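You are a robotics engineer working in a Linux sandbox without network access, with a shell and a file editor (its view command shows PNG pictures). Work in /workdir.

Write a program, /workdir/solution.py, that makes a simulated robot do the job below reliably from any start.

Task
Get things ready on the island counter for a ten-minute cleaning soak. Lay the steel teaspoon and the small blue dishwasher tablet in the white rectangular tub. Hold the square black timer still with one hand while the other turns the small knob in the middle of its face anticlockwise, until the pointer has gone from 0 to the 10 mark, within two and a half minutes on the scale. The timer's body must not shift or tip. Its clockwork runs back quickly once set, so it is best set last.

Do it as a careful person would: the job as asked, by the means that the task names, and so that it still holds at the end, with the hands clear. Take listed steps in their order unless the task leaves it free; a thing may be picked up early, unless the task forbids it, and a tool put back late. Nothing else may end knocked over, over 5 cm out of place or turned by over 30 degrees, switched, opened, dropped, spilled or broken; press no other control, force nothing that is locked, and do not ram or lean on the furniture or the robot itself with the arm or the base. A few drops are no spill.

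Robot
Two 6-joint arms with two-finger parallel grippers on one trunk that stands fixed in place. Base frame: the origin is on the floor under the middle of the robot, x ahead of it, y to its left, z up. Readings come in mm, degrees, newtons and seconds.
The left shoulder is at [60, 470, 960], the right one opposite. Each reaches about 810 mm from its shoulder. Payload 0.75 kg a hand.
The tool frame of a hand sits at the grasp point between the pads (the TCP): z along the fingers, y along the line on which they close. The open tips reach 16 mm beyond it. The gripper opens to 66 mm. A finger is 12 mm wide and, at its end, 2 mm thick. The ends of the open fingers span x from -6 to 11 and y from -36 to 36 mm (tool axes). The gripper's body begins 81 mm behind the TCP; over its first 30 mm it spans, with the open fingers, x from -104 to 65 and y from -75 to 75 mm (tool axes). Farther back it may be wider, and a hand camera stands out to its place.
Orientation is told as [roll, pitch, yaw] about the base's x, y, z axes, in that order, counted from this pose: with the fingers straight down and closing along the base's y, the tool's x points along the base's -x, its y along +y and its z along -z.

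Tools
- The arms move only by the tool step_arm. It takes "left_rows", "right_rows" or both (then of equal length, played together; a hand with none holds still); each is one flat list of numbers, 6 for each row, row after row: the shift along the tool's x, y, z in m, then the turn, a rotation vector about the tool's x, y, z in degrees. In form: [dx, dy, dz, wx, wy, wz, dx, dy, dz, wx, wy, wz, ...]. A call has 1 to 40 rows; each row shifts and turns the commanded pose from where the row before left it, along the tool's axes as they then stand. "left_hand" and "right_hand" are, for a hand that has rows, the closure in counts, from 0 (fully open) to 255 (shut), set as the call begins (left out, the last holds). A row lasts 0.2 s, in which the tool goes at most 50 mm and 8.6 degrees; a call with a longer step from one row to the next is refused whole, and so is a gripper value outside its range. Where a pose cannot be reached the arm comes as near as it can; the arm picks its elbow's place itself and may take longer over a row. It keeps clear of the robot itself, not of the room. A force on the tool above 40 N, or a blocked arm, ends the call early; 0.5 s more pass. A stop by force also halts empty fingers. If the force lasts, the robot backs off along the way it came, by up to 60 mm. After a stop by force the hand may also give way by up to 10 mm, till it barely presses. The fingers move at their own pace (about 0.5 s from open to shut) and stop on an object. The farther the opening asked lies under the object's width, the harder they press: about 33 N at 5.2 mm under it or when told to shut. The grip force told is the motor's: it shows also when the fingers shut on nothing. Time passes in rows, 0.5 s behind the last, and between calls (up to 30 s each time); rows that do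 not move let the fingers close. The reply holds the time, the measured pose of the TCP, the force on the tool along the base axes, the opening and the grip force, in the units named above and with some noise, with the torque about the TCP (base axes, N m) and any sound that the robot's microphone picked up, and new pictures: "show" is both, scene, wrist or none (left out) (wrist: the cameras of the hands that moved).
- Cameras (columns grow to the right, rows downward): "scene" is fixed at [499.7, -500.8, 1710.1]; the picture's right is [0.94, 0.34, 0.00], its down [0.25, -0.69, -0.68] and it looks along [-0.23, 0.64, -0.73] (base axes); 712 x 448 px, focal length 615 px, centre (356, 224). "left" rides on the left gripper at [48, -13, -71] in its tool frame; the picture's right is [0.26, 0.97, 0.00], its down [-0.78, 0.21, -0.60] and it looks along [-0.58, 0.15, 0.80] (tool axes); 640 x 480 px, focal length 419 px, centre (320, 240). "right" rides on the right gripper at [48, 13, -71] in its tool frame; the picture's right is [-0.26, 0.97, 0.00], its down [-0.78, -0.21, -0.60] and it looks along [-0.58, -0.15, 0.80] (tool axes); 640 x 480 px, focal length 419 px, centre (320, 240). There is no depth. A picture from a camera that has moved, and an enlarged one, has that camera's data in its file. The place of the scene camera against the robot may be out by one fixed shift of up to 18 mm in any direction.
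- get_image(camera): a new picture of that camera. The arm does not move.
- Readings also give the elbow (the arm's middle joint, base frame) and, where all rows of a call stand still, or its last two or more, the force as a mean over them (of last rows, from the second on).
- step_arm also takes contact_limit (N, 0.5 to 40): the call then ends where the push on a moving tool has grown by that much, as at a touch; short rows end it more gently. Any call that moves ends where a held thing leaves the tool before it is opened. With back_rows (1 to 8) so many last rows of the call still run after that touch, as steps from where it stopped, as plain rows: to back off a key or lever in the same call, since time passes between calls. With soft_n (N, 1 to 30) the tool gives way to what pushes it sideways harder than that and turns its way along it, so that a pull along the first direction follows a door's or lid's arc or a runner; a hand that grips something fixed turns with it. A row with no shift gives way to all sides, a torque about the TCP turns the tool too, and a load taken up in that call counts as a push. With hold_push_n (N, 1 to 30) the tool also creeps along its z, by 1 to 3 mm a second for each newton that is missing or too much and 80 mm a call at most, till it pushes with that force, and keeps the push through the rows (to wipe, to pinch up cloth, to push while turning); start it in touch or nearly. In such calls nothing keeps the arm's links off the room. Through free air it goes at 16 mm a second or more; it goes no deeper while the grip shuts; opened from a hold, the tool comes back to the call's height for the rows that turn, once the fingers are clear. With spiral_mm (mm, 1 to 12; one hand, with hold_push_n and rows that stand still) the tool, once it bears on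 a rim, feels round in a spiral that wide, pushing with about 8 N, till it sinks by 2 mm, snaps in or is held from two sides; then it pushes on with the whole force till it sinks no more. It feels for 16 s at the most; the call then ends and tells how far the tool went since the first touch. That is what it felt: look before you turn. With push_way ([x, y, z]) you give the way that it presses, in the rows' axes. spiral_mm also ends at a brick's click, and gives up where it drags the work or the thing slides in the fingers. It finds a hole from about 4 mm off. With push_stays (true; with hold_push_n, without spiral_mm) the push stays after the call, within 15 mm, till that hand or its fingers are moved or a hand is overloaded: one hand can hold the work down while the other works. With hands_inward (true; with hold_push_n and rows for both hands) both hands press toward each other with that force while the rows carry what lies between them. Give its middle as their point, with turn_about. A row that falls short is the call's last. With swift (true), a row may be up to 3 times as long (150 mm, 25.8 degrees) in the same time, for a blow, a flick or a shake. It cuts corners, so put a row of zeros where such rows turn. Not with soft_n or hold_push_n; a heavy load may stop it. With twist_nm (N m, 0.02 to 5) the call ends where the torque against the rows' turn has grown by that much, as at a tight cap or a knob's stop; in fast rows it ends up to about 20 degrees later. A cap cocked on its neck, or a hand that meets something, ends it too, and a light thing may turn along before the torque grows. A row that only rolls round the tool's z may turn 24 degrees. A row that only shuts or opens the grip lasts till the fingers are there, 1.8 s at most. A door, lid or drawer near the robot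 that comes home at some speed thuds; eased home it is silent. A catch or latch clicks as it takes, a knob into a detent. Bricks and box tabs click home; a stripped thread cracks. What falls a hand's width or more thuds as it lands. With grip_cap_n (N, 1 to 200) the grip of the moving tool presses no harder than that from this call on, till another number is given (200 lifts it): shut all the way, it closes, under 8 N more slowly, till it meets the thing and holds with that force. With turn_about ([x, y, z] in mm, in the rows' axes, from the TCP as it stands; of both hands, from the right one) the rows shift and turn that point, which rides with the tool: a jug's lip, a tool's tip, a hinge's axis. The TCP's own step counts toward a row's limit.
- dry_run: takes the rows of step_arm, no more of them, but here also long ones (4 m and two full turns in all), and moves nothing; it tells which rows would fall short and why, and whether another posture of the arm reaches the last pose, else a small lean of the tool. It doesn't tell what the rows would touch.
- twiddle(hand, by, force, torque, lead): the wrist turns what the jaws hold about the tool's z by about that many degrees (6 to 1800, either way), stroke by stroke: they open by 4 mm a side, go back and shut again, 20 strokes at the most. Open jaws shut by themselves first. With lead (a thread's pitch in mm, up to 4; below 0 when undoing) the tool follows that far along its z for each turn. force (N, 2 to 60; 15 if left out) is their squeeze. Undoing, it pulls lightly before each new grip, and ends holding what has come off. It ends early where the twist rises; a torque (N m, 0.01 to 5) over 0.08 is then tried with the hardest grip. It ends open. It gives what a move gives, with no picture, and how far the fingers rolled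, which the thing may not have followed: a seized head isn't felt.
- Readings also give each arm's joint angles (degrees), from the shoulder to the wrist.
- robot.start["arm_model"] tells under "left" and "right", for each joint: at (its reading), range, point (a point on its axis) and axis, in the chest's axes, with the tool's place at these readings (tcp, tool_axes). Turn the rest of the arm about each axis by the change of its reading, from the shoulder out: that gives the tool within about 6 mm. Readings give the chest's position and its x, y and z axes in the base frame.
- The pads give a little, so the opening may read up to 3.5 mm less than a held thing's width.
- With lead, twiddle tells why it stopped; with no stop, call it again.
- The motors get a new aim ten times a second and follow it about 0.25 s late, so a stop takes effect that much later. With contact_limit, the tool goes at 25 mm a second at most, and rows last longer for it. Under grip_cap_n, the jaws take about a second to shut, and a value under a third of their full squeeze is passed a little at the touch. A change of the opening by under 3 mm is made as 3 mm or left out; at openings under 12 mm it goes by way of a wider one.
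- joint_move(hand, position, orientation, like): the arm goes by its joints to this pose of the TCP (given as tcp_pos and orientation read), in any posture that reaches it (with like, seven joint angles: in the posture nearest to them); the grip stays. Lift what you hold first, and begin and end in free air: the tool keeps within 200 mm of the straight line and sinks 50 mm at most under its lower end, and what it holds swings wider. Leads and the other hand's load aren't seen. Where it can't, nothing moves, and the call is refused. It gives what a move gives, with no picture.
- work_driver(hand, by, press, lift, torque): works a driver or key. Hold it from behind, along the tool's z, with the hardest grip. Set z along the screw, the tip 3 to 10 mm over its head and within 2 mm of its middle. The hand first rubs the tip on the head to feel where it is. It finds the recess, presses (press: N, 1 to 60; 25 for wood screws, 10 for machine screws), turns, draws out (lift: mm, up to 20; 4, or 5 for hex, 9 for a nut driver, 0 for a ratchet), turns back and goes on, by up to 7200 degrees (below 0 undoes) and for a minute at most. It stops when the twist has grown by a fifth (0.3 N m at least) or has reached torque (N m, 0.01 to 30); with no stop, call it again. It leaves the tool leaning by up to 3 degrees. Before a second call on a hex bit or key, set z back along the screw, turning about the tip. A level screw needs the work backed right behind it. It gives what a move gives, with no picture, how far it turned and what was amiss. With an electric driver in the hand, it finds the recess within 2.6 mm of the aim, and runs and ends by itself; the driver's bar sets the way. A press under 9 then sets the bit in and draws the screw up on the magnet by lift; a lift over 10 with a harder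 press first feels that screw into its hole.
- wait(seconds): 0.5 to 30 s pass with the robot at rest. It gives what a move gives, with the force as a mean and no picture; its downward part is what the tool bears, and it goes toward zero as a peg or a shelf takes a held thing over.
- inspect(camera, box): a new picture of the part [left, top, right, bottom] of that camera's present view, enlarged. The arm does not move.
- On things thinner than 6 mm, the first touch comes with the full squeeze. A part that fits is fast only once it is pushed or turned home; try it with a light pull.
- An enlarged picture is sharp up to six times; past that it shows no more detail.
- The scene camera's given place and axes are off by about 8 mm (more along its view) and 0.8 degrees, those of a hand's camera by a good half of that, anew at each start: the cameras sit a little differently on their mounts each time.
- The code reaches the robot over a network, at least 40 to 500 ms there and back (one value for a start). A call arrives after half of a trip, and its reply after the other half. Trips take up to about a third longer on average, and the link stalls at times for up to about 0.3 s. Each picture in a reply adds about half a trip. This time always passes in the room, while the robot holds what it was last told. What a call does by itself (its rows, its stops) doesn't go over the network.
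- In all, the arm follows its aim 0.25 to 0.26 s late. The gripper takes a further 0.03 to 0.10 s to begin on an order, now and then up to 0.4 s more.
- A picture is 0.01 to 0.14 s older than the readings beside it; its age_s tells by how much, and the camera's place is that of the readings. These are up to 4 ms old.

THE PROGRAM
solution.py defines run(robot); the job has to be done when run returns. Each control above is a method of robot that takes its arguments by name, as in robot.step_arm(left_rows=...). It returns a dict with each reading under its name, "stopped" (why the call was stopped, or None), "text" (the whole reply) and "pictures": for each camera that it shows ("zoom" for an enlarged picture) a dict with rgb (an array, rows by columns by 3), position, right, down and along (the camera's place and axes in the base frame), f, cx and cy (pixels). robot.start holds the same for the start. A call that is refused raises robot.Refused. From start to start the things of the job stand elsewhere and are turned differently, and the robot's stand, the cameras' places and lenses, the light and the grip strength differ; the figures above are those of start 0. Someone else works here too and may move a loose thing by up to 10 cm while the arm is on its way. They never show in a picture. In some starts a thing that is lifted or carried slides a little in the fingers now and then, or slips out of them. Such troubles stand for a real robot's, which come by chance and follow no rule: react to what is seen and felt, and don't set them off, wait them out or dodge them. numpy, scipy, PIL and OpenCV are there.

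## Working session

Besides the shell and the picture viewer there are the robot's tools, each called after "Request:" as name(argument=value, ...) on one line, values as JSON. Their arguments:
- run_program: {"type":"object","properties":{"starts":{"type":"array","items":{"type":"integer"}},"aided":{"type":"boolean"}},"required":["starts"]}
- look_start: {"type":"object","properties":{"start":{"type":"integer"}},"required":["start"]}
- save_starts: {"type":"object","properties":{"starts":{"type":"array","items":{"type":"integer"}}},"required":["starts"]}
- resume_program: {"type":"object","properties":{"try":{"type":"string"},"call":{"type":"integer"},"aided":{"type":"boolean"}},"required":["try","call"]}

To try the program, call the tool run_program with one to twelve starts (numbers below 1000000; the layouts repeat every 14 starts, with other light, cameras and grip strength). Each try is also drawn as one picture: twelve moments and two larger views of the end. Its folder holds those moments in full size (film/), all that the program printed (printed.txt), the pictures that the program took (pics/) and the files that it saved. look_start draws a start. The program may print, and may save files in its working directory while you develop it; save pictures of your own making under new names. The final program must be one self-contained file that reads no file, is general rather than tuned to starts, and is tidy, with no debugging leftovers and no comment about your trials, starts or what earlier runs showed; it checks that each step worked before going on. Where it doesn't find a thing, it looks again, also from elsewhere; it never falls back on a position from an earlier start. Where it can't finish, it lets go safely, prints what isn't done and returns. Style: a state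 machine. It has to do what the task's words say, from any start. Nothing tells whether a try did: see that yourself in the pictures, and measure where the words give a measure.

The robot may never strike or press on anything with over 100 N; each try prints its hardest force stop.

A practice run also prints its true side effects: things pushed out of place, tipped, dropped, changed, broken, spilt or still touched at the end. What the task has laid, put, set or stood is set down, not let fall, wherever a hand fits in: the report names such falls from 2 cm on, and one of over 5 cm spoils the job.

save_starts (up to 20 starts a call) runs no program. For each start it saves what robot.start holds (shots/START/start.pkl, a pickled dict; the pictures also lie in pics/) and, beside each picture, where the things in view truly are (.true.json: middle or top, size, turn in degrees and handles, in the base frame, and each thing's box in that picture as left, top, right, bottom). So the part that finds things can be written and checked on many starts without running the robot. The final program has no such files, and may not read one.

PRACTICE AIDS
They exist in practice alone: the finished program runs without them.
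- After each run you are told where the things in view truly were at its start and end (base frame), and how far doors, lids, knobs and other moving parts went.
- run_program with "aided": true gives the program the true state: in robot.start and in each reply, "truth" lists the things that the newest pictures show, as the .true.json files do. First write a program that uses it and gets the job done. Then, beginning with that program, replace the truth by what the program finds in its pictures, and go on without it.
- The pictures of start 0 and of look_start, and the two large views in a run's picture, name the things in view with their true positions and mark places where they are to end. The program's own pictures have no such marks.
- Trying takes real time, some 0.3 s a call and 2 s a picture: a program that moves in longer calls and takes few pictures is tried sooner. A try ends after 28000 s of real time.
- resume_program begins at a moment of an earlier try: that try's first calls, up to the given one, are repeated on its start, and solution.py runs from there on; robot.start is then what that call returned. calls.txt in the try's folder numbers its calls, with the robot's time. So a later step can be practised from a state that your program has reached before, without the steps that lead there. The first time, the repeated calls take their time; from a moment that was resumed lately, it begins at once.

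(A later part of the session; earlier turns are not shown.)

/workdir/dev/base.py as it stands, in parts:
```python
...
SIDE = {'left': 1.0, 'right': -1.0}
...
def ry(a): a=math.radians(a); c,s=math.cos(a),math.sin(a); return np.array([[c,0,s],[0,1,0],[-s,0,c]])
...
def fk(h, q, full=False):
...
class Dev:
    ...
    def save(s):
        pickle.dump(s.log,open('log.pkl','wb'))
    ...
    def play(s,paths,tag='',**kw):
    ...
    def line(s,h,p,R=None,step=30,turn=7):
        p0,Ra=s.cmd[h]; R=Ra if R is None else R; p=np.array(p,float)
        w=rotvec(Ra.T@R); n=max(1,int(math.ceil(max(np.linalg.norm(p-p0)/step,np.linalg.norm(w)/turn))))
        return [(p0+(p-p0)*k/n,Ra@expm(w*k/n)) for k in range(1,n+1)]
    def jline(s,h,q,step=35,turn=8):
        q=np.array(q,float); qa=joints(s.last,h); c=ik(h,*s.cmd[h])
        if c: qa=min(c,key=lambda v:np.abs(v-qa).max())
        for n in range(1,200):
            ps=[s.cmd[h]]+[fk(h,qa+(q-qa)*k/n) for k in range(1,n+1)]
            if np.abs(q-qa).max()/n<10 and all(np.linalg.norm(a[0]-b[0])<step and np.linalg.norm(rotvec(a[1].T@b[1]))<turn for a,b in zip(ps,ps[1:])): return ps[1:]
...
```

```bash
cd /workdir/dev; cat cal.py; cat cal2.py; cat fing.py
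```

```text
from base import *
from scipy.optimize import least_squares
np.set_printoptions(precision=2)
D=pickle.load(open('calib.pkl','rb'))
def frames(h,q):
    s=SIDE[h]; A=rz(-s*q[0]); S=shoulder(h); e=S+A@ry(q[1]+BEND)@np.array([0,0,L1]); B=A@ry(q[1]+q[2]); w=e+B[:,2]*L2
    C=B@rz(-s*q[3]); R=C@ry(q[4])@rz(-s*q[5])
    return [S,S,e,w,w,w],[np.array([0,0,-s]),A[:,1],A[:,1],-s*B[:,2],C[:,1],-s*R[:,2]],R,e,w
def grav(h,q):
    o,a,R,e,w=frames(h,q); S=o[0]
    ms=[(0.8,S+(e-S)*.7,1),(0.32,e+(w-e)*.35,2),(0.41,e+(w-e)*.85,3),(0.12,w+R[:,2]*45,4),(0.7,w+R[:,2]*110-R[:,0]*10,5)]
    return np.array([sum(np.cross((c-o[j])/1000,[0,0,-9.81*m])@a[j] for m,c,k in ms if k>=j) for j in range(6)])
if __name__=='__main__':
 for mode in ('off','off+sag','off+sag+wristsign'):
  print(mode)
  for (s,h),V in D.items():
    V=[v for v in V if v['k']>90]
    for v in V: v['g']=grav(h,v['q'])
    def res(x,raw=False):
        out=[]
        for v in V:
            dq=x[:6].copy()
            if 'sag' in mode: dq+=x[12:18]*v['g']
            if 'sign' in mode: dq+=x[18:24]*np.tanh(v['g']/0.05)
            p0,Ra=fk(h,v['q']); p1,R1=fk(h,v['q']+dq); Dm=R1@Ra.T
            cp=p1+Dm@(v['cam0'][0]-p0)+R1@x[6:9]; C=R1@expm(x[9:12])@R1.T@Dm@v['cam0'][1]
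            e=np.r_[v['cam1'][0]-cp,rotvec(v['cam1'][1]@C.T)]
            out.append(e)
        out=np.array(out)
        if raw: return out
        return np.r_[(out/[1,1,1,.2,.2,.2]).ravel(),x[:6]/3,x[6:9]/4,x[9:12]/.5,x[12:18]/3,x[18:24]/1]
    r=least_squares(res,np.zeros(24)); x=r.x
    print(s,h[0],len(V),'rms',res(x,True).std(0),'off',x[:6],'cam',x[6:12],'\n      sag',x[13:18],'sign',x[19:24]) if mode!='off' else print(s,h[0],len(V),'rms',res(x,True).std(0),'off',x[:6],'cam',x[6:12])
from cal import *
def fk2(h,q,dl=np.zeros(12),da=np.zeros(12)):
    s=SIDE[h]; A=rz(-s*q[0]); S=shoulder(h)+dl[:3]; A1=A@expm([da[0],0,da[1]]); e=S+A1@ry(q[1]+BEND)@(np.array([0,0,L1])+dl[3:6]); B=A1@ry(q[1])@expm([da[2],0,da[3]])@ry(q[2]); w=e+B@(np.array([0,0,L2])+dl[6:9])
    C=B@rz(-s*q[3])@expm([da[4],0,0])@ry(q[4])@expm([da[5],0,0]); R=C@rz(-s*q[5])
    return w+C@(np.array([0,0,L3])+dl[9:12]),R
if __name__=='__main__':
 for mode in ('','scale','face','base','len','ax','sag','face+base','face+base+sag','face+sag+gain','face+sag+len','face+sag+base+sign','face+sag+base+cam'):
  o=[]
  for (s,h),V in D.items():
    if s==33: continue
    V=[v for v in V if v['k']>90]
    for v in V: v['g']=grav(h,v['q'])
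    def res(x,raw=False):
        out=[]
        for v in V:
            dq=x[:6].copy(); dl=np.zeros(12); da=np.zeros(12)
            if 'sag' in mode: dq+=x[12:18]*v['g']
            if 'sign' in mode: dq+=x[50:56]*np.sign(v['g'])*(np.abs(v['g'])>1e-6)
            if 'gain' in mode or 'scale' in mode: dq+=x[18:24]*(v['q']-[50,10,70,0,70,0])/100
            if 'base' in mode: dl[:3]=x[24:27]
            if 'len' in mode: dl=x[24:36]
            if 'ax' in mode: da=x[36:48]
            p0,Ra=fk(h,v['q']); p1,R1=fk2(h,v['q']+dq,dl,da); Dm=R1@Ra.T
            cp=p1+Dm@(v['cam0'][0]-p0)+R1@x[6:9]; C=R1@expm(x[9:12])@R1.T@Dm@v['cam0'][1]
            P0=np.array([550,-20,1048.]); c1=v['cam1'][0]
            if 'face' in mode: c1=P0+(c1-P0)*(1+x[48]/100)
            e=np.r_[c1-cp,rotvec(v['cam1'][1]@C.T)]
            out.append(e)
        out=np.array(out)
        if raw: return out
        return np.r_[(out/[.7,.7,.7,.1,.1,.1]).ravel(),x[:6]/3,x[6:9]/5,x[9:12]/.5,x[12:18]/3,x[18:24]/2,x[24:36]/10,x[36:48]/1,x[48:]/2]
    r=least_squares(res,np.zeros(56)); x=r.x; e=res(x,True); o.append([np.sqrt((e[:,:3]**2).mean()),np.sqrt((e[:,3:]**2).mean())])
    if mode in('face+base+sag','face+base','face+sag+base+sign'): print('   ',s,h,'off',x[:6],'cam',x[6:12],'sag',x[13:18],'base',x[24:27],'face',x[48:49],'sign',x[51:56])
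  print(mode,np.array(o).ravel())
from fit0 import *
from cal import D, grav
from cal2 import fk2
import scipy.sparse as sp
def cam_axes(s):
    al=np.array([-48,13*s,0.]); al/=np.linalg.norm(al); a=np.radians(36.6)
    along=al*np.sin(a)+[0,0,np.cos(a)]; right=np.array([13*s,48,0.]); right/=np.linalg.norm(right)
    return np.column_stack([right,np.cross(along,right),along])
print(np.round(cam_axes(1).T,4).tolist())
def toolcam(h,m):
    s=SIDE[h]; C=expm(m[3:])@cam_axes(s)
    return dict(position=np.array([48.3,-13*s,-71.])+m[:3],right=C[:,0],down=C[:,1],along=C[:,2],f=418.8,cx=320.,cy=240.)
def edges(g,w):
    P=[];N=[];T=[]
    for k,sg in enumerate((-1,1)):
        xa,xb,ta,tb,xa2,ta2,xb2,tb2,zt=g[9*k:9*k+9]; y=lambda t:sg*(w/2+t)
        A=np.array([xa,y(ta),zt]); Ai=np.array([xa,y(tb),zt]); B=np.array([xb,y(tb),zt]); A2=np.array([xa2,y(ta2),-24]); B2=np.array([xb2,y(tb2),-24])
        for a,b,ts,n in ((A,A2,np.linspace(.05,.75,12),[0,sg,.5]),(Ai,B,np.linspace(.2,.85,8),[0,-sg,1]),(B,B2,np.linspace(.05,1.2,14),[-1,-sg,0])):
            for t in ts: P.append(a+(b-a)*t); T.append((b-a)/np.linalg.norm(b-a)); N.append(-np.array(n,float))
    return np.array(P),np.array(N),np.array(T)
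sets=[]
for (s,h),V in D.items():
    L=pickle.load(open(f'../runs/005_start{s}/log.pkl','rb'))
    im=np.mean([r['pictures'][h]['rgb'].mean(2) for t,_,r in L if t=='view_'+h and r['pictures']],0).astype(np.float32)
    V=[v for v in V if v['k']>90]
    def res(x):
        out=[]
        for v in V:
            p1,R1=fk2(h,v['q']+x[:6],np.r_[x[12:15],np.zeros(9)]); c=toolcam(h,x[6:12]); C=R1@np.column_stack([c['right'],c['down'],c['along']])
            out.append(np.r_[v['cam1'][0]-p1-R1@c['position'],rotvec(v['cam1'][1]@C.T)]/[.7,.7,.7,.1,.1,.1])
        return np.r_[np.ravel(out),x[:6]/3,x[6:9]/4,x[9:12]/.3,x[12:]/10]
    r=least_squares(res,np.zeros(15)); sd=np.sqrt(np.diag(np.linalg.inv(r.jac.T@r.jac)))
    sets.append(dict(h=h,ims=[(im,66.)],m0=r.x[6:12],sd=sd[6:12]*1.3,name=f'cal{s}{h}')); print(s,h,r.x[6:12],sd[6:12])
for i in range(20):
    st=pickle.load(open(f'../shots/{i}/start.pkl','rb'))
    for h in SIDE:
        S=dict(h=h,ims=[(st['pictures'][h]['rgb'].mean(2).astype(np.float32),66.)],m0=np.zeros(6),sd=np.array([3,3,3,.3,.3,.3]),name=f'{i}{h}')
        if i==4 and h=='left':
            L=pickle.load(open(f'../runs/002_start4/log.pkl','rb'))
            S['ims']+=[(r['pictures'][h]['rgb'].mean(2).astype(np.float32),r['left_opening']) for t,_,r in L if t in('grip60','grip128','grip200','grip0')]
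        sets.append(S)
g0=np.array([6,-5,2,0,18,20,-17,2.5,16]*2,float); g=g0.copy(); M=np.array([S['m0'] for S in sets])
def coarse(S,m):
    im,w=S['ims'][0]; P,N,T=edges(g,w); best=None
    for dx in np.arange(-9,9.1,1.):
      for dy in np.arange(-9,9.1,1.):
        for dz in (-6,-3,0,3,6):
            mm=np.r_[dx,dy,dz,0,0,0]; c=toolcam(S['h'],mm); a=project(c,P); t=project(c,P+T*.5)-a; n=t[:,::-1]*[1,-1]; n/=np.linalg.norm(n,axis=1)[:,None]; n*=np.sign(np.sum(n*(project(c,P+N*.5)-a),1))[:,None]
            i,o=sample(im,(a+4*n)[None])[0],sample(im,(a-4*n)[None])[0]; sc=np.clip((o-i)/(o+i+10),-.1,.25).sum()
            if best is None or sc>best[0]: best=(sc,mm)
    return best[1]
for it,reach in enumerate((25,14,8,5,4,2.5,2.5)):
    if it==3:
        for k in range(6,len(sets)): M[k]=coarse(sets[k],M[k])
    use=range(len(sets)) if it>=3 else range(6)
    obs=[]
    for k in use:
        S=sets[k]
        for im,w in S['ims']:
            P,N,T=edges(g,w); hit,n,ok=measure(im,toolcam(S['h'],M[k]),P,N,T,np.zeros(len(P),bool),reach); obs.append((k,w,hit,n,ok))
    def f(x):
        gg=x[:18]; m=x[18:].reshape(-1,6); E={w:edges(gg,w)[0] for w in set(o[1] for o in obs)}
        r=np.concatenate([np.sum((project(toolcam(sets[k]['h'],m[k]),E[w])-hit)*n,1)[ok]/.5 for k,w,hit,n,ok in obs])
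        s=max(1,reach/3); r=s*np.sign(r)*np.sqrt(np.log1p((r/s)**2))
        return np.r_[r,(gg-g0)/np.array([2,2,1,1,4,4,4,3,1]*2),np.concatenate([(m[k]-sets[k]['m0'])/sets[k]['sd'] for k in use])]
    r=least_squares(f,np.r_[g,M[:len(use)].ravel()],max_nfev=8); g=r.x[:18]; M[:len(use)]=r.x[18:].reshape(-1,6)
    np.set_printoptions(precision=2); print(it,g,np.median(np.abs(r.fun)))
for k in range(6): print(sets[k]['name'],M[k],M[k]-sets[k]['m0'])
print('mean',M[6:].mean(0),'sd',M[6:].std(0), M[6::2].mean(0), M[7::2].mean(0))
ims=[]
for k in (0,1,14,33):
    im,w=sets[k]['ims'][-2 if k==14 else 0]; im=cv2.cvtColor((255*(im/255)**.6).astype(np.uint8),cv2.COLOR_GRAY2BGR)
    for p in project(toolcam(sets[k]['h'],M[k]),edges(g,w)[0]): cv2.circle(im,(int(p[0]),int(p[1])),1,(0,0,255),-1)
    ims.append(im)
cv2.imwrite('../my/p.png',np.vstack([np.hstack(ims[:2]),np.hstack(ims[2:])]))
```

View /workdir/start0/pics/000_scene.png

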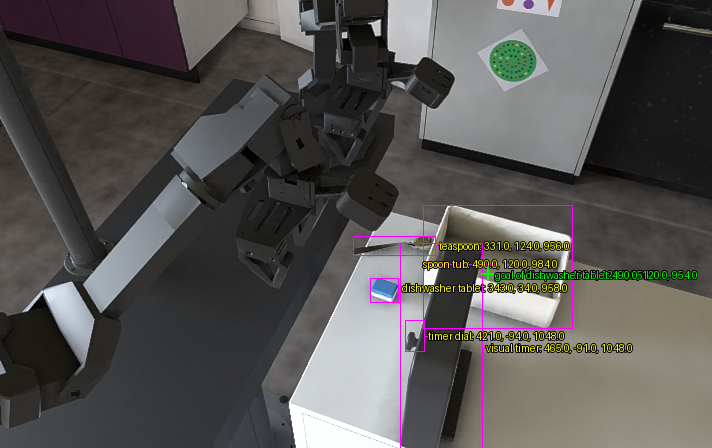

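```bash
cd /workdir/dev; cat > e7.py <<'EOF'
SURVEY=[[40,-15,65,-34,113,-93],[21,-15,82,59,51,127],[46,10,41,12,57,135],[55,-9,52,-7,73,147]]
PARK=[-10,0,35,0,110,0]
def run(robot):
    d=Dev(robot)
    try:
        d.play({h:d.line(h,d.cmd[h][0]+[0,SIDE[h]*50,50],ry(-10)@d.cmd[h][1]) for h in SIDE},'up')
        d.play({h:d.jline(h,[10,-5,45,0,100,0]) for h in SIDE},'up')
        for h in SIDE:
            for q in SURVEY:
                d.play({h:d.jline(h,q)+[fk(h,q)]*3},'view_'+h,show='wrist')
            d.play({h:d.jline(h,[10,-5,45,0,100,0])},'park')
    finally:
        d.save()
EOF
cat base.py e7.py > ../solution.py; python -c "
from base import *
for q in [[40,-15,65,-34,113,-93],[21,-15,82,59,51,127],[46,10,41,12,57,135],[55,-9,52,-7,73,147],[10,-5,45,0,100,0]]:
    p,R=fk('left',q); print(p,R[:,2].round(2).tolist())
"
```

```text
[ 316.   389.4 1291. ] [0.48, 0.27, -0.84]
[ 388.6  201.3 1357.9] [0.45, -0.89, -0.12]
[ 404.2   63.4 1375. ] [0.53, -0.8, -0.29]
[ 305.6  159.8 1398.4] [0.61, -0.67, -0.43]
[ 409.1  408.5 1340.8] [0.63, -0.11, -0.77]
```

Request:
run_program(starts=[140,141,142,143,144,145,146])

```text
start 140: the program ran to its end; ended at 52 s after 14 calls; force stops 0; side effects: none; picture: runs/009_start140/film.png
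truly, at the start (base frame, mm): teaspoon middle [331.0, 124.0, 956.0], turned 27.0 degrees; white spoon tub top [490.0, 120.0, 954.0], turned 0.0 degrees; dishwasher tablet middle [343.0, 34.0, 958.0], turned -3.0 degrees; visual timer middle [465.0, -91.0, 1048.0], turned -87.0 degrees; timer dial middle [421.0, -94.0, 1048.0], turned to 0.0 degrees (shut 0.0, open 330.0); spoon tub middle [490.0, 120.0, 984.0], turned 0.0 degrees
truly, at the end (base frame, mm): teaspoon middle [331.0, 124.0, 956.0], turned 27.0 degrees; white spoon tub top [490.0, 120.0, 954.0], turned 0.0 degrees; dishwasher tablet middle [343.0, 34.0, 958.0], turned -3.0 degrees; visual timer middle [465.0, -91.0, 1048.0], turned -87.0 degrees; timer dial middle [421.0, -94.0, 1048.0], turned to 0.0 degrees (shut 0.0, open 330.0)
truly, parts that move: timer dial turns from 0 (shut) to 330 (open) degrees: 0 at the start, 0 to 0 on the way, 0 at the end

start 141: the program ran to its end; ended at 56 s after 14 calls; force stops 0; side effects: none; picture: runs/009_start141/film.png
truly, at the start (base frame, mm): teaspoon middle [380.0, 30.0, 955.0], turned 0.0 degrees; white spoon tub top [666.0, 64.0, 954.0], turned 94.0 degrees; dishwasher tablet middle [431.0, 110.0, 958.0], turned -5.0 degrees; visual timer middle [410.0, -105.0, 1048.0], turned 126.0 degrees; timer dial middle [446.0, -79.0, 1048.0], turned to 0.0 degrees (shut 0.0, open 330.0); spoon tub middle [666.0, 64.0, 984.0], turned 94.0 degrees
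truly, at the end (base frame, mm): teaspoon middle [380.0, 30.0, 955.0], turned 0.0 degrees; white spoon tub top [666.0, 64.0, 954.0], turned 94.0 degrees; dishwasher tablet middle [431.0, 110.0, 958.0], turned -5.0 degrees; visual timer middle [410.0, -105.0, 1048.0], turned 126.0 degrees; timer dial middle [446.0, -79.0, 1048.0], turned to 0.0 degrees (shut 0.0, open 330.0)
truly, parts that move: timer dial turns from 0 (shut) to 330 (open) degrees: 0 at the start, 0 to 0 on the way, 0 at the end

start 142: the program ran to its end; ended at 53 s after 14 calls; force stops 0; side effects: none; picture: runs/009_start142/film.png
truly, at the start (base frame, mm): teaspoon middle [410.0, 192.0, 956.0], turned -93.0 degrees; dishwasher tablet middle [369.0, 71.0, 958.0], turned 2.0 degrees; visual timer middle [510.0, 3.0, 1048.0], turned -5.0 degrees; timer dial middle [506.0, -41.0, 1048.0], turned to 0.0 degrees (shut 0.0, open 330.0); spoon tub middle [609.0, 200.0, 984.0], turned 98.0 degrees
truly, at the end (base frame, mm): teaspoon middle [410.0, 192.0, 956.0], turned -93.0 degrees; white spoon tub top [609.0, 200.0, 954.0], turned 98.0 degrees; dishwasher tablet middle [369.0, 71.0, 958.0], turned 2.0 degrees; visual timer middle [510.0, 3.0, 1048.0], turned -5.0 degrees; timer dial middle [506.0, -41.0, 1048.0], turned to 0.0 degrees (shut 0.0, open 330.0)
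truly, parts that move: timer dial turns from 0 (shut) to 330 (open) degrees: 0 at the start, 0 to 0 on the way, 0 at the end

start 143: the program ran to its end; ended at 51 s after 14 calls; force stops 0; side effects: none; picture: runs/009_start143/film.png
truly, at the start (base frame, mm): teaspoon middle [384.0, 56.0, 956.0], turned 18.0 degrees; white spoon tub top [632.0, 17.0, 954.0], turned -1.0 degrees; dishwasher tablet middle [415.0, -105.0, 958.0], turned -92.0 degrees; visual timer middle [506.0, -160.0, 1048.0], turned -92.0 degrees; timer dial middle [462.0, -159.0, 1048.0], turned to 0.0 degrees (shut 0.0, open 330.0); spoon tub middle [632.0, 17.0, 984.0], turned -1.0 degrees
truly, at the end (base frame, mm): teaspoon middle [384.0, 56.0, 956.0], turned 18.0 degrees; white spoon tub top [632.0, 17.0, 954.0], turned -1.0 degrees; dishwasher tablet middle [415.0, -105.0, 958.0], turned -92.0 degrees; visual timer middle [506.0, -160.0, 1048.0], turned -92.0 degrees; timer dial middle [462.0, -159.0, 1048.0], turned to 0.0 degrees (shut 0.0, open 330.0)
truly, parts that move: timer dial turns from 0 (shut) to 330 (open) degrees: 0 at the start, 0 to 0 on the way, 0 at the end

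start 144: the program ran to its end; ended at 48 s after 14 calls; force stops 0; side effects: none; picture: runs/009_start144/film.png
truly, at the start (base frame, mm): teaspoon middle [380.0, 180.0, 955.0], turned 0.0 degrees; white spoon tub top [658.0, 195.0, 954.0], turned 163.0 degrees; dishwasher tablet middle [396.0, 237.0, 958.0], turned -3.0 degrees; visual timer middle [403.0, 36.0, 1048.0], turned 47.0 degrees; timer dial middle [435.0, 5.0, 1048.0], turned to 0.0 degrees (shut 0.0, open 330.0); spoon tub middle [658.0, 195.0, 984.0], turned 163.0 degrees
truly, at the end (base frame, mm): teaspoon middle [380.0, 180.0, 955.0], turned 0.0 degrees; white spoon tub top [658.0, 195.0, 954.0], turned 163.0 degrees; dishwasher tablet middle [396.0, 237.0, 958.0], turned -3.0 degrees; visual timer middle [403.0, 36.0, 1048.0], turned 47.0 degrees; timer dial middle [435.0, 5.0, 1048.0], turned to 0.0 degrees (shut 0.0, open 330.0)
truly, parts that move: timer dial turns from 0 (shut) to 330 (open) degrees: 0 at the start, 0 to 0 on the way, 0 at the end

start 145: the program ran to its end; ended at 50 s after 14 calls; force stops 0; side effects: none; picture: runs/009_start145/film.png
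truly, at the start (base frame, mm): teaspoon middle [472.0, 29.0, 956.0], turned 42.0 degrees; white spoon tub top [721.0, 171.0, 954.0], turned -105.0 degrees; dishwasher tablet middle [513.0, -61.0, 958.0], turned -179.0 degrees; visual timer middle [581.0, -20.0, 1048.0], turned -90.0 degrees; timer dial middle [537.0, -20.0, 1048.0], turned to 0.0 degrees (shut 0.0, open 330.0)
truly, at the end (base frame, mm): teaspoon middle [472.0, 29.0, 956.0], turned 42.0 degrees; white spoon tub top [721.0, 171.0, 954.0], turned -105.0 degrees; dishwasher tablet middle [513.0, -61.0, 958.0], turned -179.0 degrees; visual timer middle [581.0, -20.0, 1048.0], turned -90.0 degrees; timer dial middle [537.0, -20.0, 1048.0], turned to 0.0 degrees (shut 0.0, open 330.0)
truly, parts that move: timer dial turns from 0 (shut) to 330 (open) degrees: 0 at the start, 0 to 0 on the way, 0 at the end

start 146: the program ran to its end; ended at 48 s after 14 calls; force stops 0; side effects: none; picture: runs/009_start146/film.png
truly, at the start (base frame, mm): teaspoon middle [383.0, -53.0, 956.0], turned -30.0 degrees; white spoon tub top [595.0, 45.0, 954.0], turned -90.0 degrees; dishwasher tablet middle [356.0, -186.0, 958.0], turned -45.0 degrees; visual timer middle [579.0, -151.0, 1048.0], turned 176.0 degrees; timer dial middle [582.0, -107.0, 1048.0], turned to 0.0 degrees (shut 0.0, open 330.0); spoon tub middle [595.0, 45.0, 984.0], turned -90.0 degrees
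truly, at the end (base frame, mm): teaspoon middle [383.0, -53.0, 956.0], turned -30.0 degrees; white spoon tub top [595.0, 45.0, 954.0], turned -90.0 degrees; dishwasher tablet middle [356.0, -186.0, 958.0], turned -45.0 degrees; visual timer middle [579.0, -151.0, 1048.0], turned 176.0 degrees; timer dial middle [582.0, -107.0, 1048.0], turned to 0.0 degrees (shut 0.0, open 330.0)
truly, parts that move: timer dial turns from 0 (shut) to 330 (open) degrees: 0 at the start, 0 to 0 on the way, 0 at the end
```

Request:
run_program(starts=[147,148,149,150,151,152,153])

```text
start 147: the program ran to its end; ended at 48 s after 14 calls; force stops 0; side effects: none; picture: runs/010_start147/film.png
truly, at the start (base frame, mm): teaspoon middle [382.0, -83.0, 955.0], turned -2.0 degrees; dishwasher tablet middle [379.0, -22.0, 958.0], turned -151.0 degrees; visual timer middle [494.0, -211.0, 1048.0], turned -130.0 degrees; timer dial middle [461.0, -182.0, 1048.0], turned to 0.0 degrees (shut 0.0, open 330.0); spoon tub middle [514.0, 46.0, 984.0], turned -5.0 degrees; muffin cup middle [460.0, 4.0, 801.0], turned -180.0 degrees
truly, at the end (base frame, mm): teaspoon middle [382.0, -83.0, 955.0], turned -2.0 degrees; white spoon tub top [514.0, 46.0, 954.0], turned -5.0 degrees; dishwasher tablet middle [379.0, -22.0, 958.0], turned -151.0 degrees; visual timer middle [494.0, -211.0, 1048.0], turned -130.0 degrees; timer dial middle [461.0, -182.0, 1048.0], turned to 0.0 degrees (shut 0.0, open 330.0)
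truly, parts that move: timer dial turns from 0 (shut) to 330 (open) degrees: 0 at the start, 0 to 0 on the way, 0 at the end

start 148: the program ran to its end; ended at 53 s after 14 calls; force stops 0; side effects: none; picture: runs/010_start148/film.png
truly, at the start (base frame, mm): teaspoon middle [376.0, 9.0, 956.0], turned -57.0 degrees; white spoon tub top [663.0, 137.0, 954.0], turned 8.0 degrees; dishwasher tablet middle [372.0, 138.0, 958.0], turned 31.0 degrees; visual timer middle [535.0, -103.0, 1048.0], turned 2.0 degrees; timer dial middle [536.0, -147.0, 1048.0], turned to 0.0 degrees (shut 0.0, open 330.0); spoon tub middle [663.0, 137.0, 984.0], turned 8.0 degrees
truly, at the end (base frame, mm): teaspoon middle [376.0, 9.0, 956.0], turned -57.0 degrees; white spoon tub top [663.0, 137.0, 954.0], turned 8.0 degrees; dishwasher tablet middle [372.0, 138.0, 958.0], turned 31.0 degrees; visual timer middle [535.0, -103.0, 1048.0], turned 2.0 degrees; timer dial middle [536.0, -147.0, 1048.0], turned to 0.0 degrees (shut 0.0, open 330.0)
truly, parts that move: timer dial turns from 0 (shut) to 330 (open) degrees: 0 at the start, 0 to 0 on the way, 0 at the end

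start 149: the program ran to its end; ended at 50 s after 14 calls; force stops 0; side effects: none; picture: runs/010_start149/film.png
truly, at the start (base frame, mm): teaspoon middle [470.0, 162.0, 956.0], turned -79.0 degrees; white spoon tub top [636.0, 287.0, 954.0], turned -81.0 degrees; dishwasher tablet middle [493.0, 19.0, 958.0], turned -161.0 degrees; visual timer middle [622.0, 21.0, 1048.0], turned -53.0 degrees; timer dial middle [586.0, -5.0, 1048.0], turned to 0.0 degrees (shut 0.0, open 330.0); spoon tub middle [636.0, 287.0, 984.0], turned -81.0 degrees
truly, at the end (base frame, mm): teaspoon middle [470.0, 162.0, 956.0], turned -79.0 degrees; white spoon tub top [636.0, 287.0, 954.0], turned -81.0 degrees; dishwasher tablet middle [493.0, 19.0, 958.0], turned -161.0 degrees; visual timer middle [622.0, 21.0, 1048.0], turned -53.0 degrees; timer dial middle [586.0, -5.0, 1048.0], turned to 0.0 degrees (shut 0.0, open 330.0)
truly, parts that move: timer dial turns from 0 (shut) to 330 (open) degrees: 0 at the start, 0 to 0 on the way, 0 at the end

start 150: the program ran to its end; ended at 49 s after 14 calls; force stops 0; side effects: none; picture: runs/010_start150/film.png
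truly, at the start (base frame, mm): teaspoon middle [316.0, 84.0, 956.0], turned 113.0 degrees; white spoon tub top [602.0, 73.0, 954.0], turned -156.0 degrees; dishwasher tablet middle [333.0, -176.0, 958.0], turned -151.0 degrees; visual timer middle [547.0, -136.0, 1048.0], turned -139.0 degrees; timer dial middle [518.0, -103.0, 1048.0], turned to 0.0 degrees (shut 0.0, open 330.0); spoon tub middle [602.0, 73.0, 984.0], turned -156.0 degrees
truly, at the end (base frame, mm): teaspoon middle [316.0, 84.0, 956.0], turned 113.0 degrees; white spoon tub top [602.0, 73.0, 954.0], turned -156.0 degrees; dishwasher tablet middle [333.0, -176.0, 958.0], turned -151.0 degrees; visual timer middle [547.0, -136.0, 1048.0], turned -139.0 degrees; timer dial middle [518.0, -103.0, 1048.0], turned to 0.0 degrees (shut 0.0, open 330.0)
truly, parts that move: timer dial turns from 0 (shut) to 330 (open) degrees: 0 at the start, 0 to 0 on the way, 0 at the end

start 151: the program ran to its end; ended at 52 s after 14 calls; force stops 0; side effects: none; picture: runs/010_start151/film.png
truly, at the start (base frame, mm): teaspoon middle [492.0, 294.0, 956.0], turned -27.0 degrees; white spoon tub top [686.0, 257.0, 954.0], turned -173.0 degrees; dishwasher tablet middle [542.0, 181.0, 958.0], turned -128.0 degrees; visual timer middle [472.0, 69.0, 1048.0], turned -7.0 degrees; timer dial middle [467.0, 25.0, 1048.0], turned to 0.0 degrees (shut 0.0, open 330.0); spoon tub middle [686.0, 257.0, 984.0], turned -173.0 degrees
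truly, at the end (base frame, mm): teaspoon middle [492.0, 294.0, 956.0], turned -27.0 degrees; white spoon tub top [686.0, 257.0, 954.0], turned -173.0 degrees; dishwasher tablet middle [542.0, 181.0, 958.0], turned -128.0 degrees; visual timer middle [472.0, 69.0, 1048.0], turned -7.0 degrees; timer dial middle [467.0, 25.0, 1048.0], turned to 0.0 degrees (shut 0.0, open 330.0)
truly, parts that move: timer dial turns from 0 (shut) to 330 (open) degrees: 0 at the start, 0 to 0 on the way, 0 at the end

start 152: the program ran to its end; ended at 52 s after 14 calls; force stops 0; side effects: none; picture: runs/010_start152/film.png
truly, at the start (base frame, mm): teaspoon middle [420.0, 78.0, 956.0], turned 56.0 degrees; white spoon tub top [599.0, 145.0, 954.0], turned 172.0 degrees; dishwasher tablet middle [416.0, -78.0, 958.0], turned -29.0 degrees; visual timer middle [600.0, -92.0, 1048.0], turned -37.0 degrees; timer dial middle [573.0, -128.0, 1048.0], turned to 0.0 degrees (shut 0.0, open 330.0)
truly, at the end (base frame, mm): teaspoon middle [420.0, 78.0, 956.0], turned 56.0 degrees; white spoon tub top [599.0, 145.0, 954.0], turned 172.0 degrees; dishwasher tablet middle [416.0, -78.0, 958.0], turned -29.0 degrees; visual timer middle [600.0, -92.0, 1048.0], turned -37.0 degrees; timer dial middle [573.0, -128.0, 1048.0], turned to 0.0 degrees (shut 0.0, open 330.0)
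truly, parts that move: timer dial turns from 0 (shut) to 330 (open) degrees: 0 at the start, 0 to 0 on the way, 0 at the end

start 153: the program ran to its end; ended at 49 s after 14 calls; force stops 0; side effects: none; picture: runs/010_start153/film.png
truly, at the start (base frame, mm): teaspoon middle [331.0, -88.0, 955.0], turned 5.0 degrees; white spoon tub top [560.0, 115.0, 954.0], turned -106.0 degrees; dishwasher tablet middle [431.0, 38.0, 958.0], turned 21.0 degrees; visual timer middle [499.0, -86.0, 1048.0], turned -151.0 degrees; timer dial middle [478.0, -47.0, 1048.0], turned to 0.0 degrees (shut 0.0, open 330.0); spoon tub middle [560.0, 115.0, 984.0], turned -106.0 degrees
truly, at the end (base frame, mm): teaspoon middle [331.0, -88.0, 955.0], turned 5.0 degrees; white spoon tub top [560.0, 115.0, 954.0], turned -106.0 degrees; dishwasher tablet middle [431.0, 38.0, 958.0], turned 21.0 degrees; visual timer middle [499.0, -86.0, 1048.0], turned -151.0 degrees; timer dial middle [478.0, -47.0, 1048.0], turned to 0.0 degrees (shut 0.0, open 330.0)
truly, parts that move: timer dial turns from 0 (shut) to 330 (open) degrees: 0 at the start, 0 to 0 on the way, 0 at the end
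```

```bash
cd /workdir/dev; cat > mos.py <<'EOF'
from base import *
import sys,glob
def load(s): return pickle.load(open(sorted(glob.glob(f'../runs/*_start{s}/log.pkl'))[-1],'rb'))
if __name__=='__main__':
    rows=[]
    for s in sys.argv[1:]:
        L=load(s)
        for h in SIDE:
            rows.append(np.hstack([cv2.resize(r['pictures'][h]['rgb'][:,:,::-1],(480,360),interpolation=cv2.INTER_AREA) for t,_,r in L if t=='view_'+h and r['pictures']]))
    cv2.imwrite('../my/p.png',np.vstack(rows))
EOF
python mos.py 140 141
```

```text
(no output)
```

View /workdir/my/p.png

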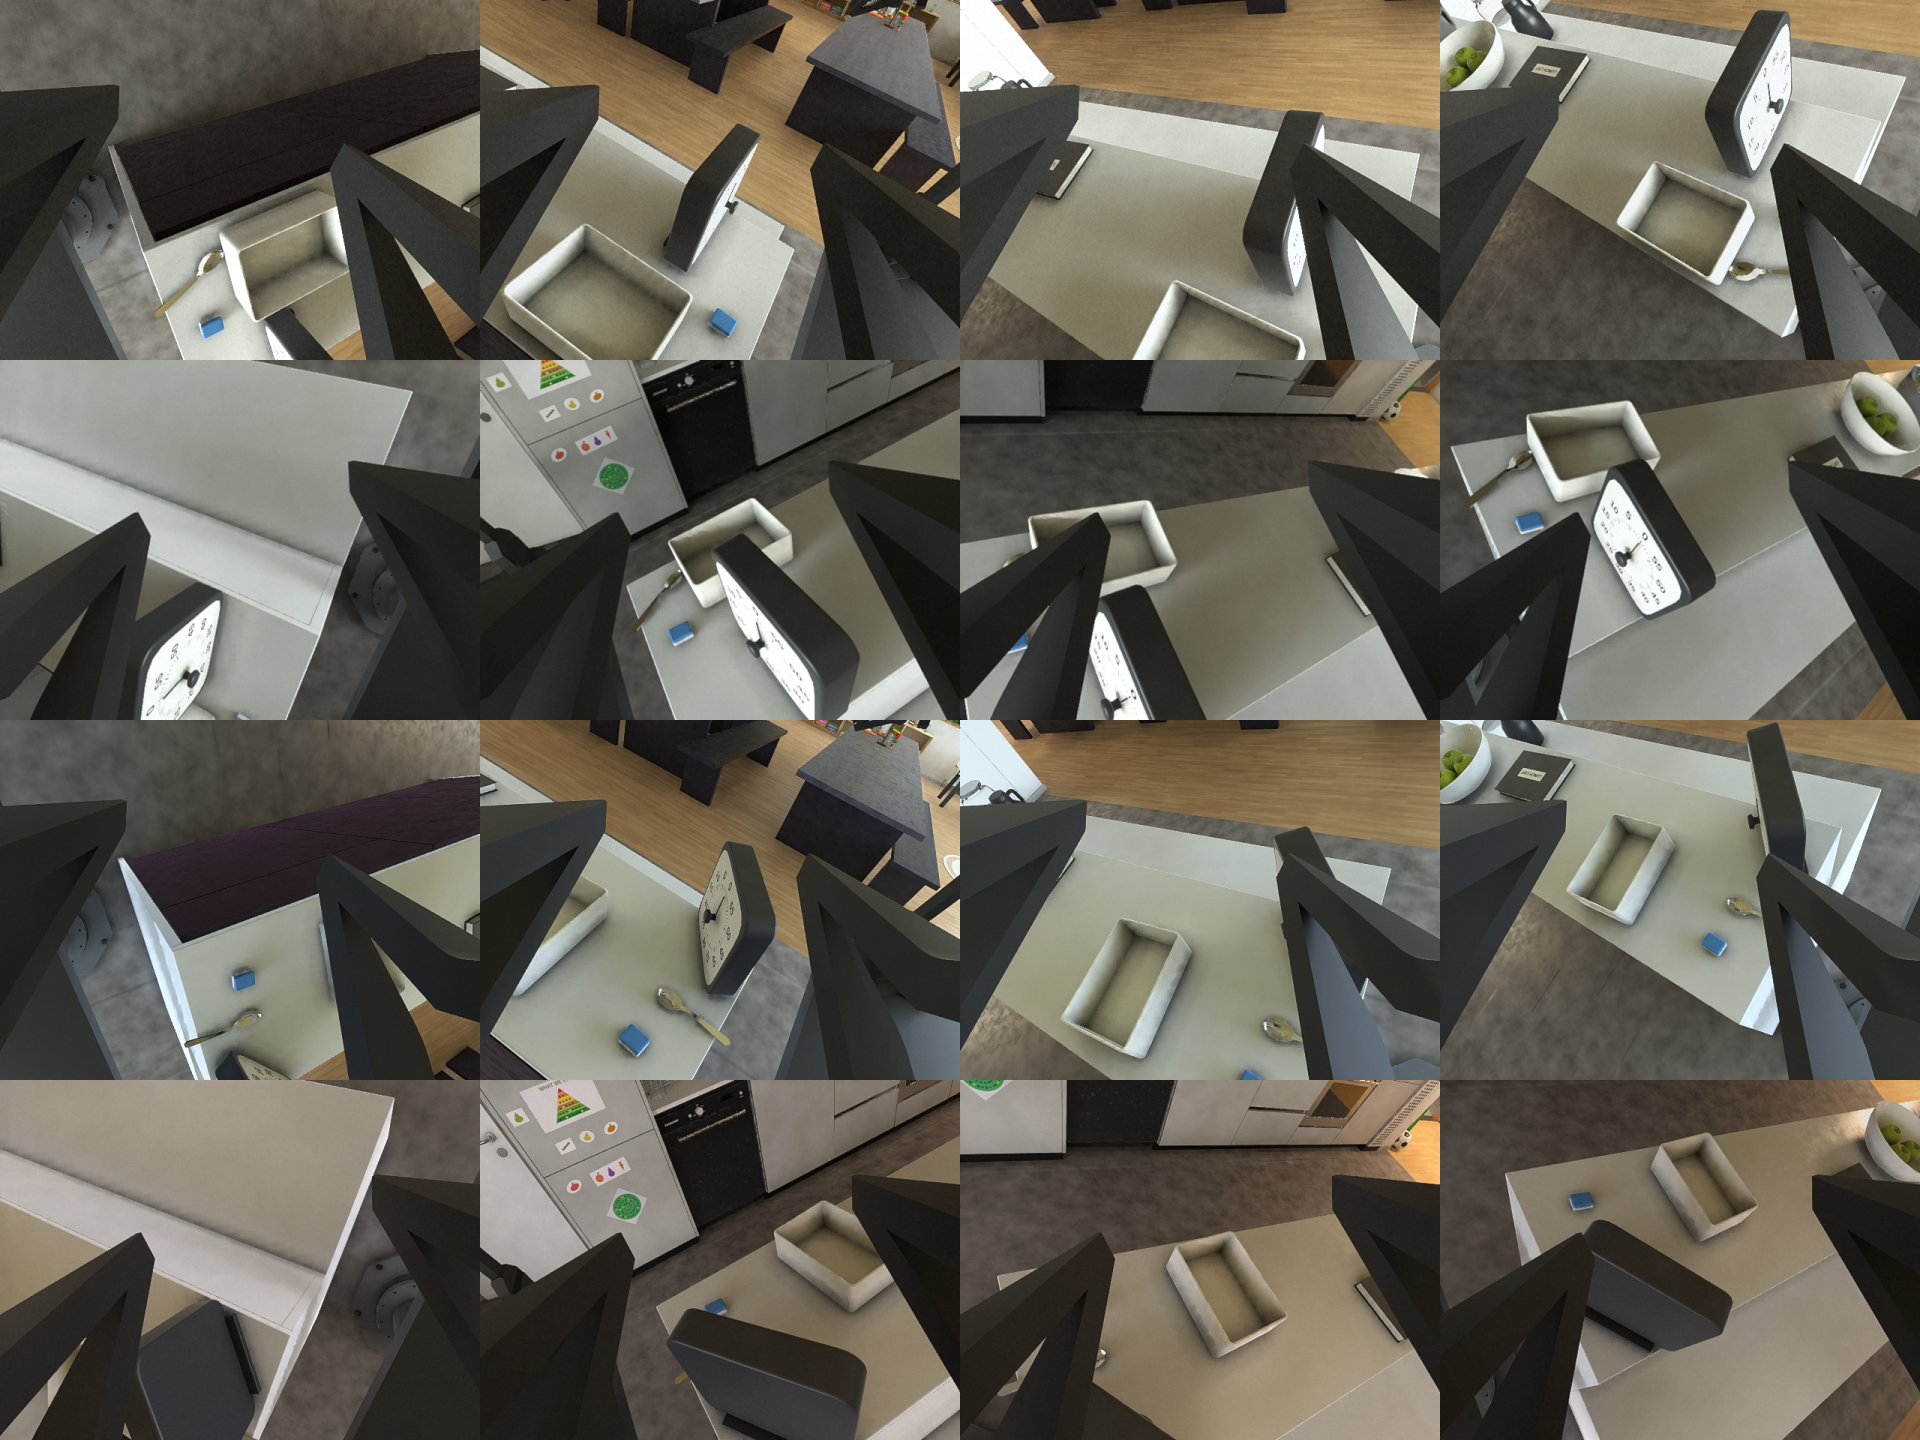

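```bash
cd /workdir/dev; python fing.py 2>&1 | tail -16; python - <<'EOF'
from mos import *
def pic(s,h,k): return [r['pictures'][h]['rgb'][:,:,::-1] for t,_,r in load(s) if t=='view_'+h and r['pictures']][k]
a=cv2.resize(pic(140,'left',1)[280:480,20:360],None,fx=2.8,fy=2.8,interpolation=cv2.INTER_CUBIC)
b=cv2.resize(pic(141,'left',2)[260:460,100:440],None,fx=2.8,fy=2.8,interpolation=cv2.INTER_CUBIC)
g=lambda a:(255*(a/255)**.55).astype(np.uint8)
c=cv2.resize(g(pic(141,'right',1)[280:480,220:560]),None,fx=2.8,fy=2.8,interpolation=cv2.INTER_CUBIC)
d=cv2.resize(g(pic(141,'left',1)[155:355,150:490]),None,fx=2.8,fy=2.8,interpolation=cv2.INTER_CUBIC)
cv2.imwrite('../my/p.png',np.vstack([np.hstack([a,b]),np.hstack([c,d])]))
EOF
```

```text
33 left [-4.07 -0.77  6.81  0.51 -0.07  0.01] [0.27 0.3  0.7  0.03 0.03 0.3 ]
33 right [-4.11 -2.05  2.14 -0.17 -0.4   0.02] [0.29 0.33 0.65 0.03 0.03 0.3 ]
0 [  7.32  -2.46   1.93  -0.1   15.81  19.6  -16.9    3.78  17.54   7.4   -2.34   1.47  -0.75  15.93  17.54 -16.92   3.15  16.93] 0.21814633245584059
1 [  7.34  -2.27   2.15  -0.23  16.05  19.15 -16.42   3.59  17.45   7.41  -2.2    1.48  -0.88  16.08  17.8  -16.44   2.86  16.95] 0.13813931503869947
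2 [  7.31  -2.28   2.19  -0.24  16.06  19.1  -16.47   3.6   17.45   7.42  -2.19   1.5   -0.87  16.05  17.95 -16.43   2.87  16.95] 0.13006298601316252
3 [  6.78  -3.31   1.9    0.34  15.45  20.43 -18.42   4.45  18.81   7.34  -2.73   1.23  -0.26  15.95  18.67 -17.41   3.71  17.7 ] 0.21737248093297099
4 [  6.78  -3.28   1.95   0.34  15.44  20.47 -18.43   4.5   18.68   7.19  -2.82   1.4   -0.28  15.73  19.08 -17.6    3.75  17.72] 0.1701363705961348
5 [  6.87  -3.13   2.01   0.27  15.5   20.34 -18.22   4.43  18.42   7.15  -2.87   1.41  -0.27  15.71  19.07 -17.64   3.74  17.79] 0.15909235139613165
6 [  6.89  -3.08   2.02   0.26  15.51  20.33 -18.18   4.43  18.35   7.13  -2.88   1.44  -0.28  15.68  19.13 -17.68   3.74  17.79] 0.1555473395201194
cal5left [-1.56  2.53  1.04  0.07 -0.45  0.45] [-0.25  0.1  -0.27 -0.02 -0.    0.45]
cal5right [-0.99 -4.01  0.7   0.03  0.22 -0.38] [ 0.28  0.06 -1.17  0.05  0.   -0.41]
cal19left [-6.58  3.98  6.69 -0.44 -0.23  0.41] [-0.36  0.03  0.2  -0.03 -0.01  0.42]
cal19right [ 1.78 -3.14  2.73 -0.11  0.05 -0.48] [ 0.07 -0.07 -0.94  0.05  0.   -0.51]
cal33left [-4.15 -0.91  6.36  0.49 -0.07  0.27] [-0.08 -0.14 -0.45 -0.02 -0.    0.26]
cal33right [-3.5  -1.85  0.16 -0.13 -0.4  -0.39] [ 0.6   0.2  -1.98  0.04  0.01 -0.4 ]
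mean [-0.47  0.08  0.53 -0.05 -0.01 -0.02] sd [3.75 2.92 4.08 0.24 0.2  0.27] [-0.56  0.06 -0.42 -0.1   0.01  0.17] [-0.38  0.1   1.48 -0.   -0.04 -0.2 ]
```

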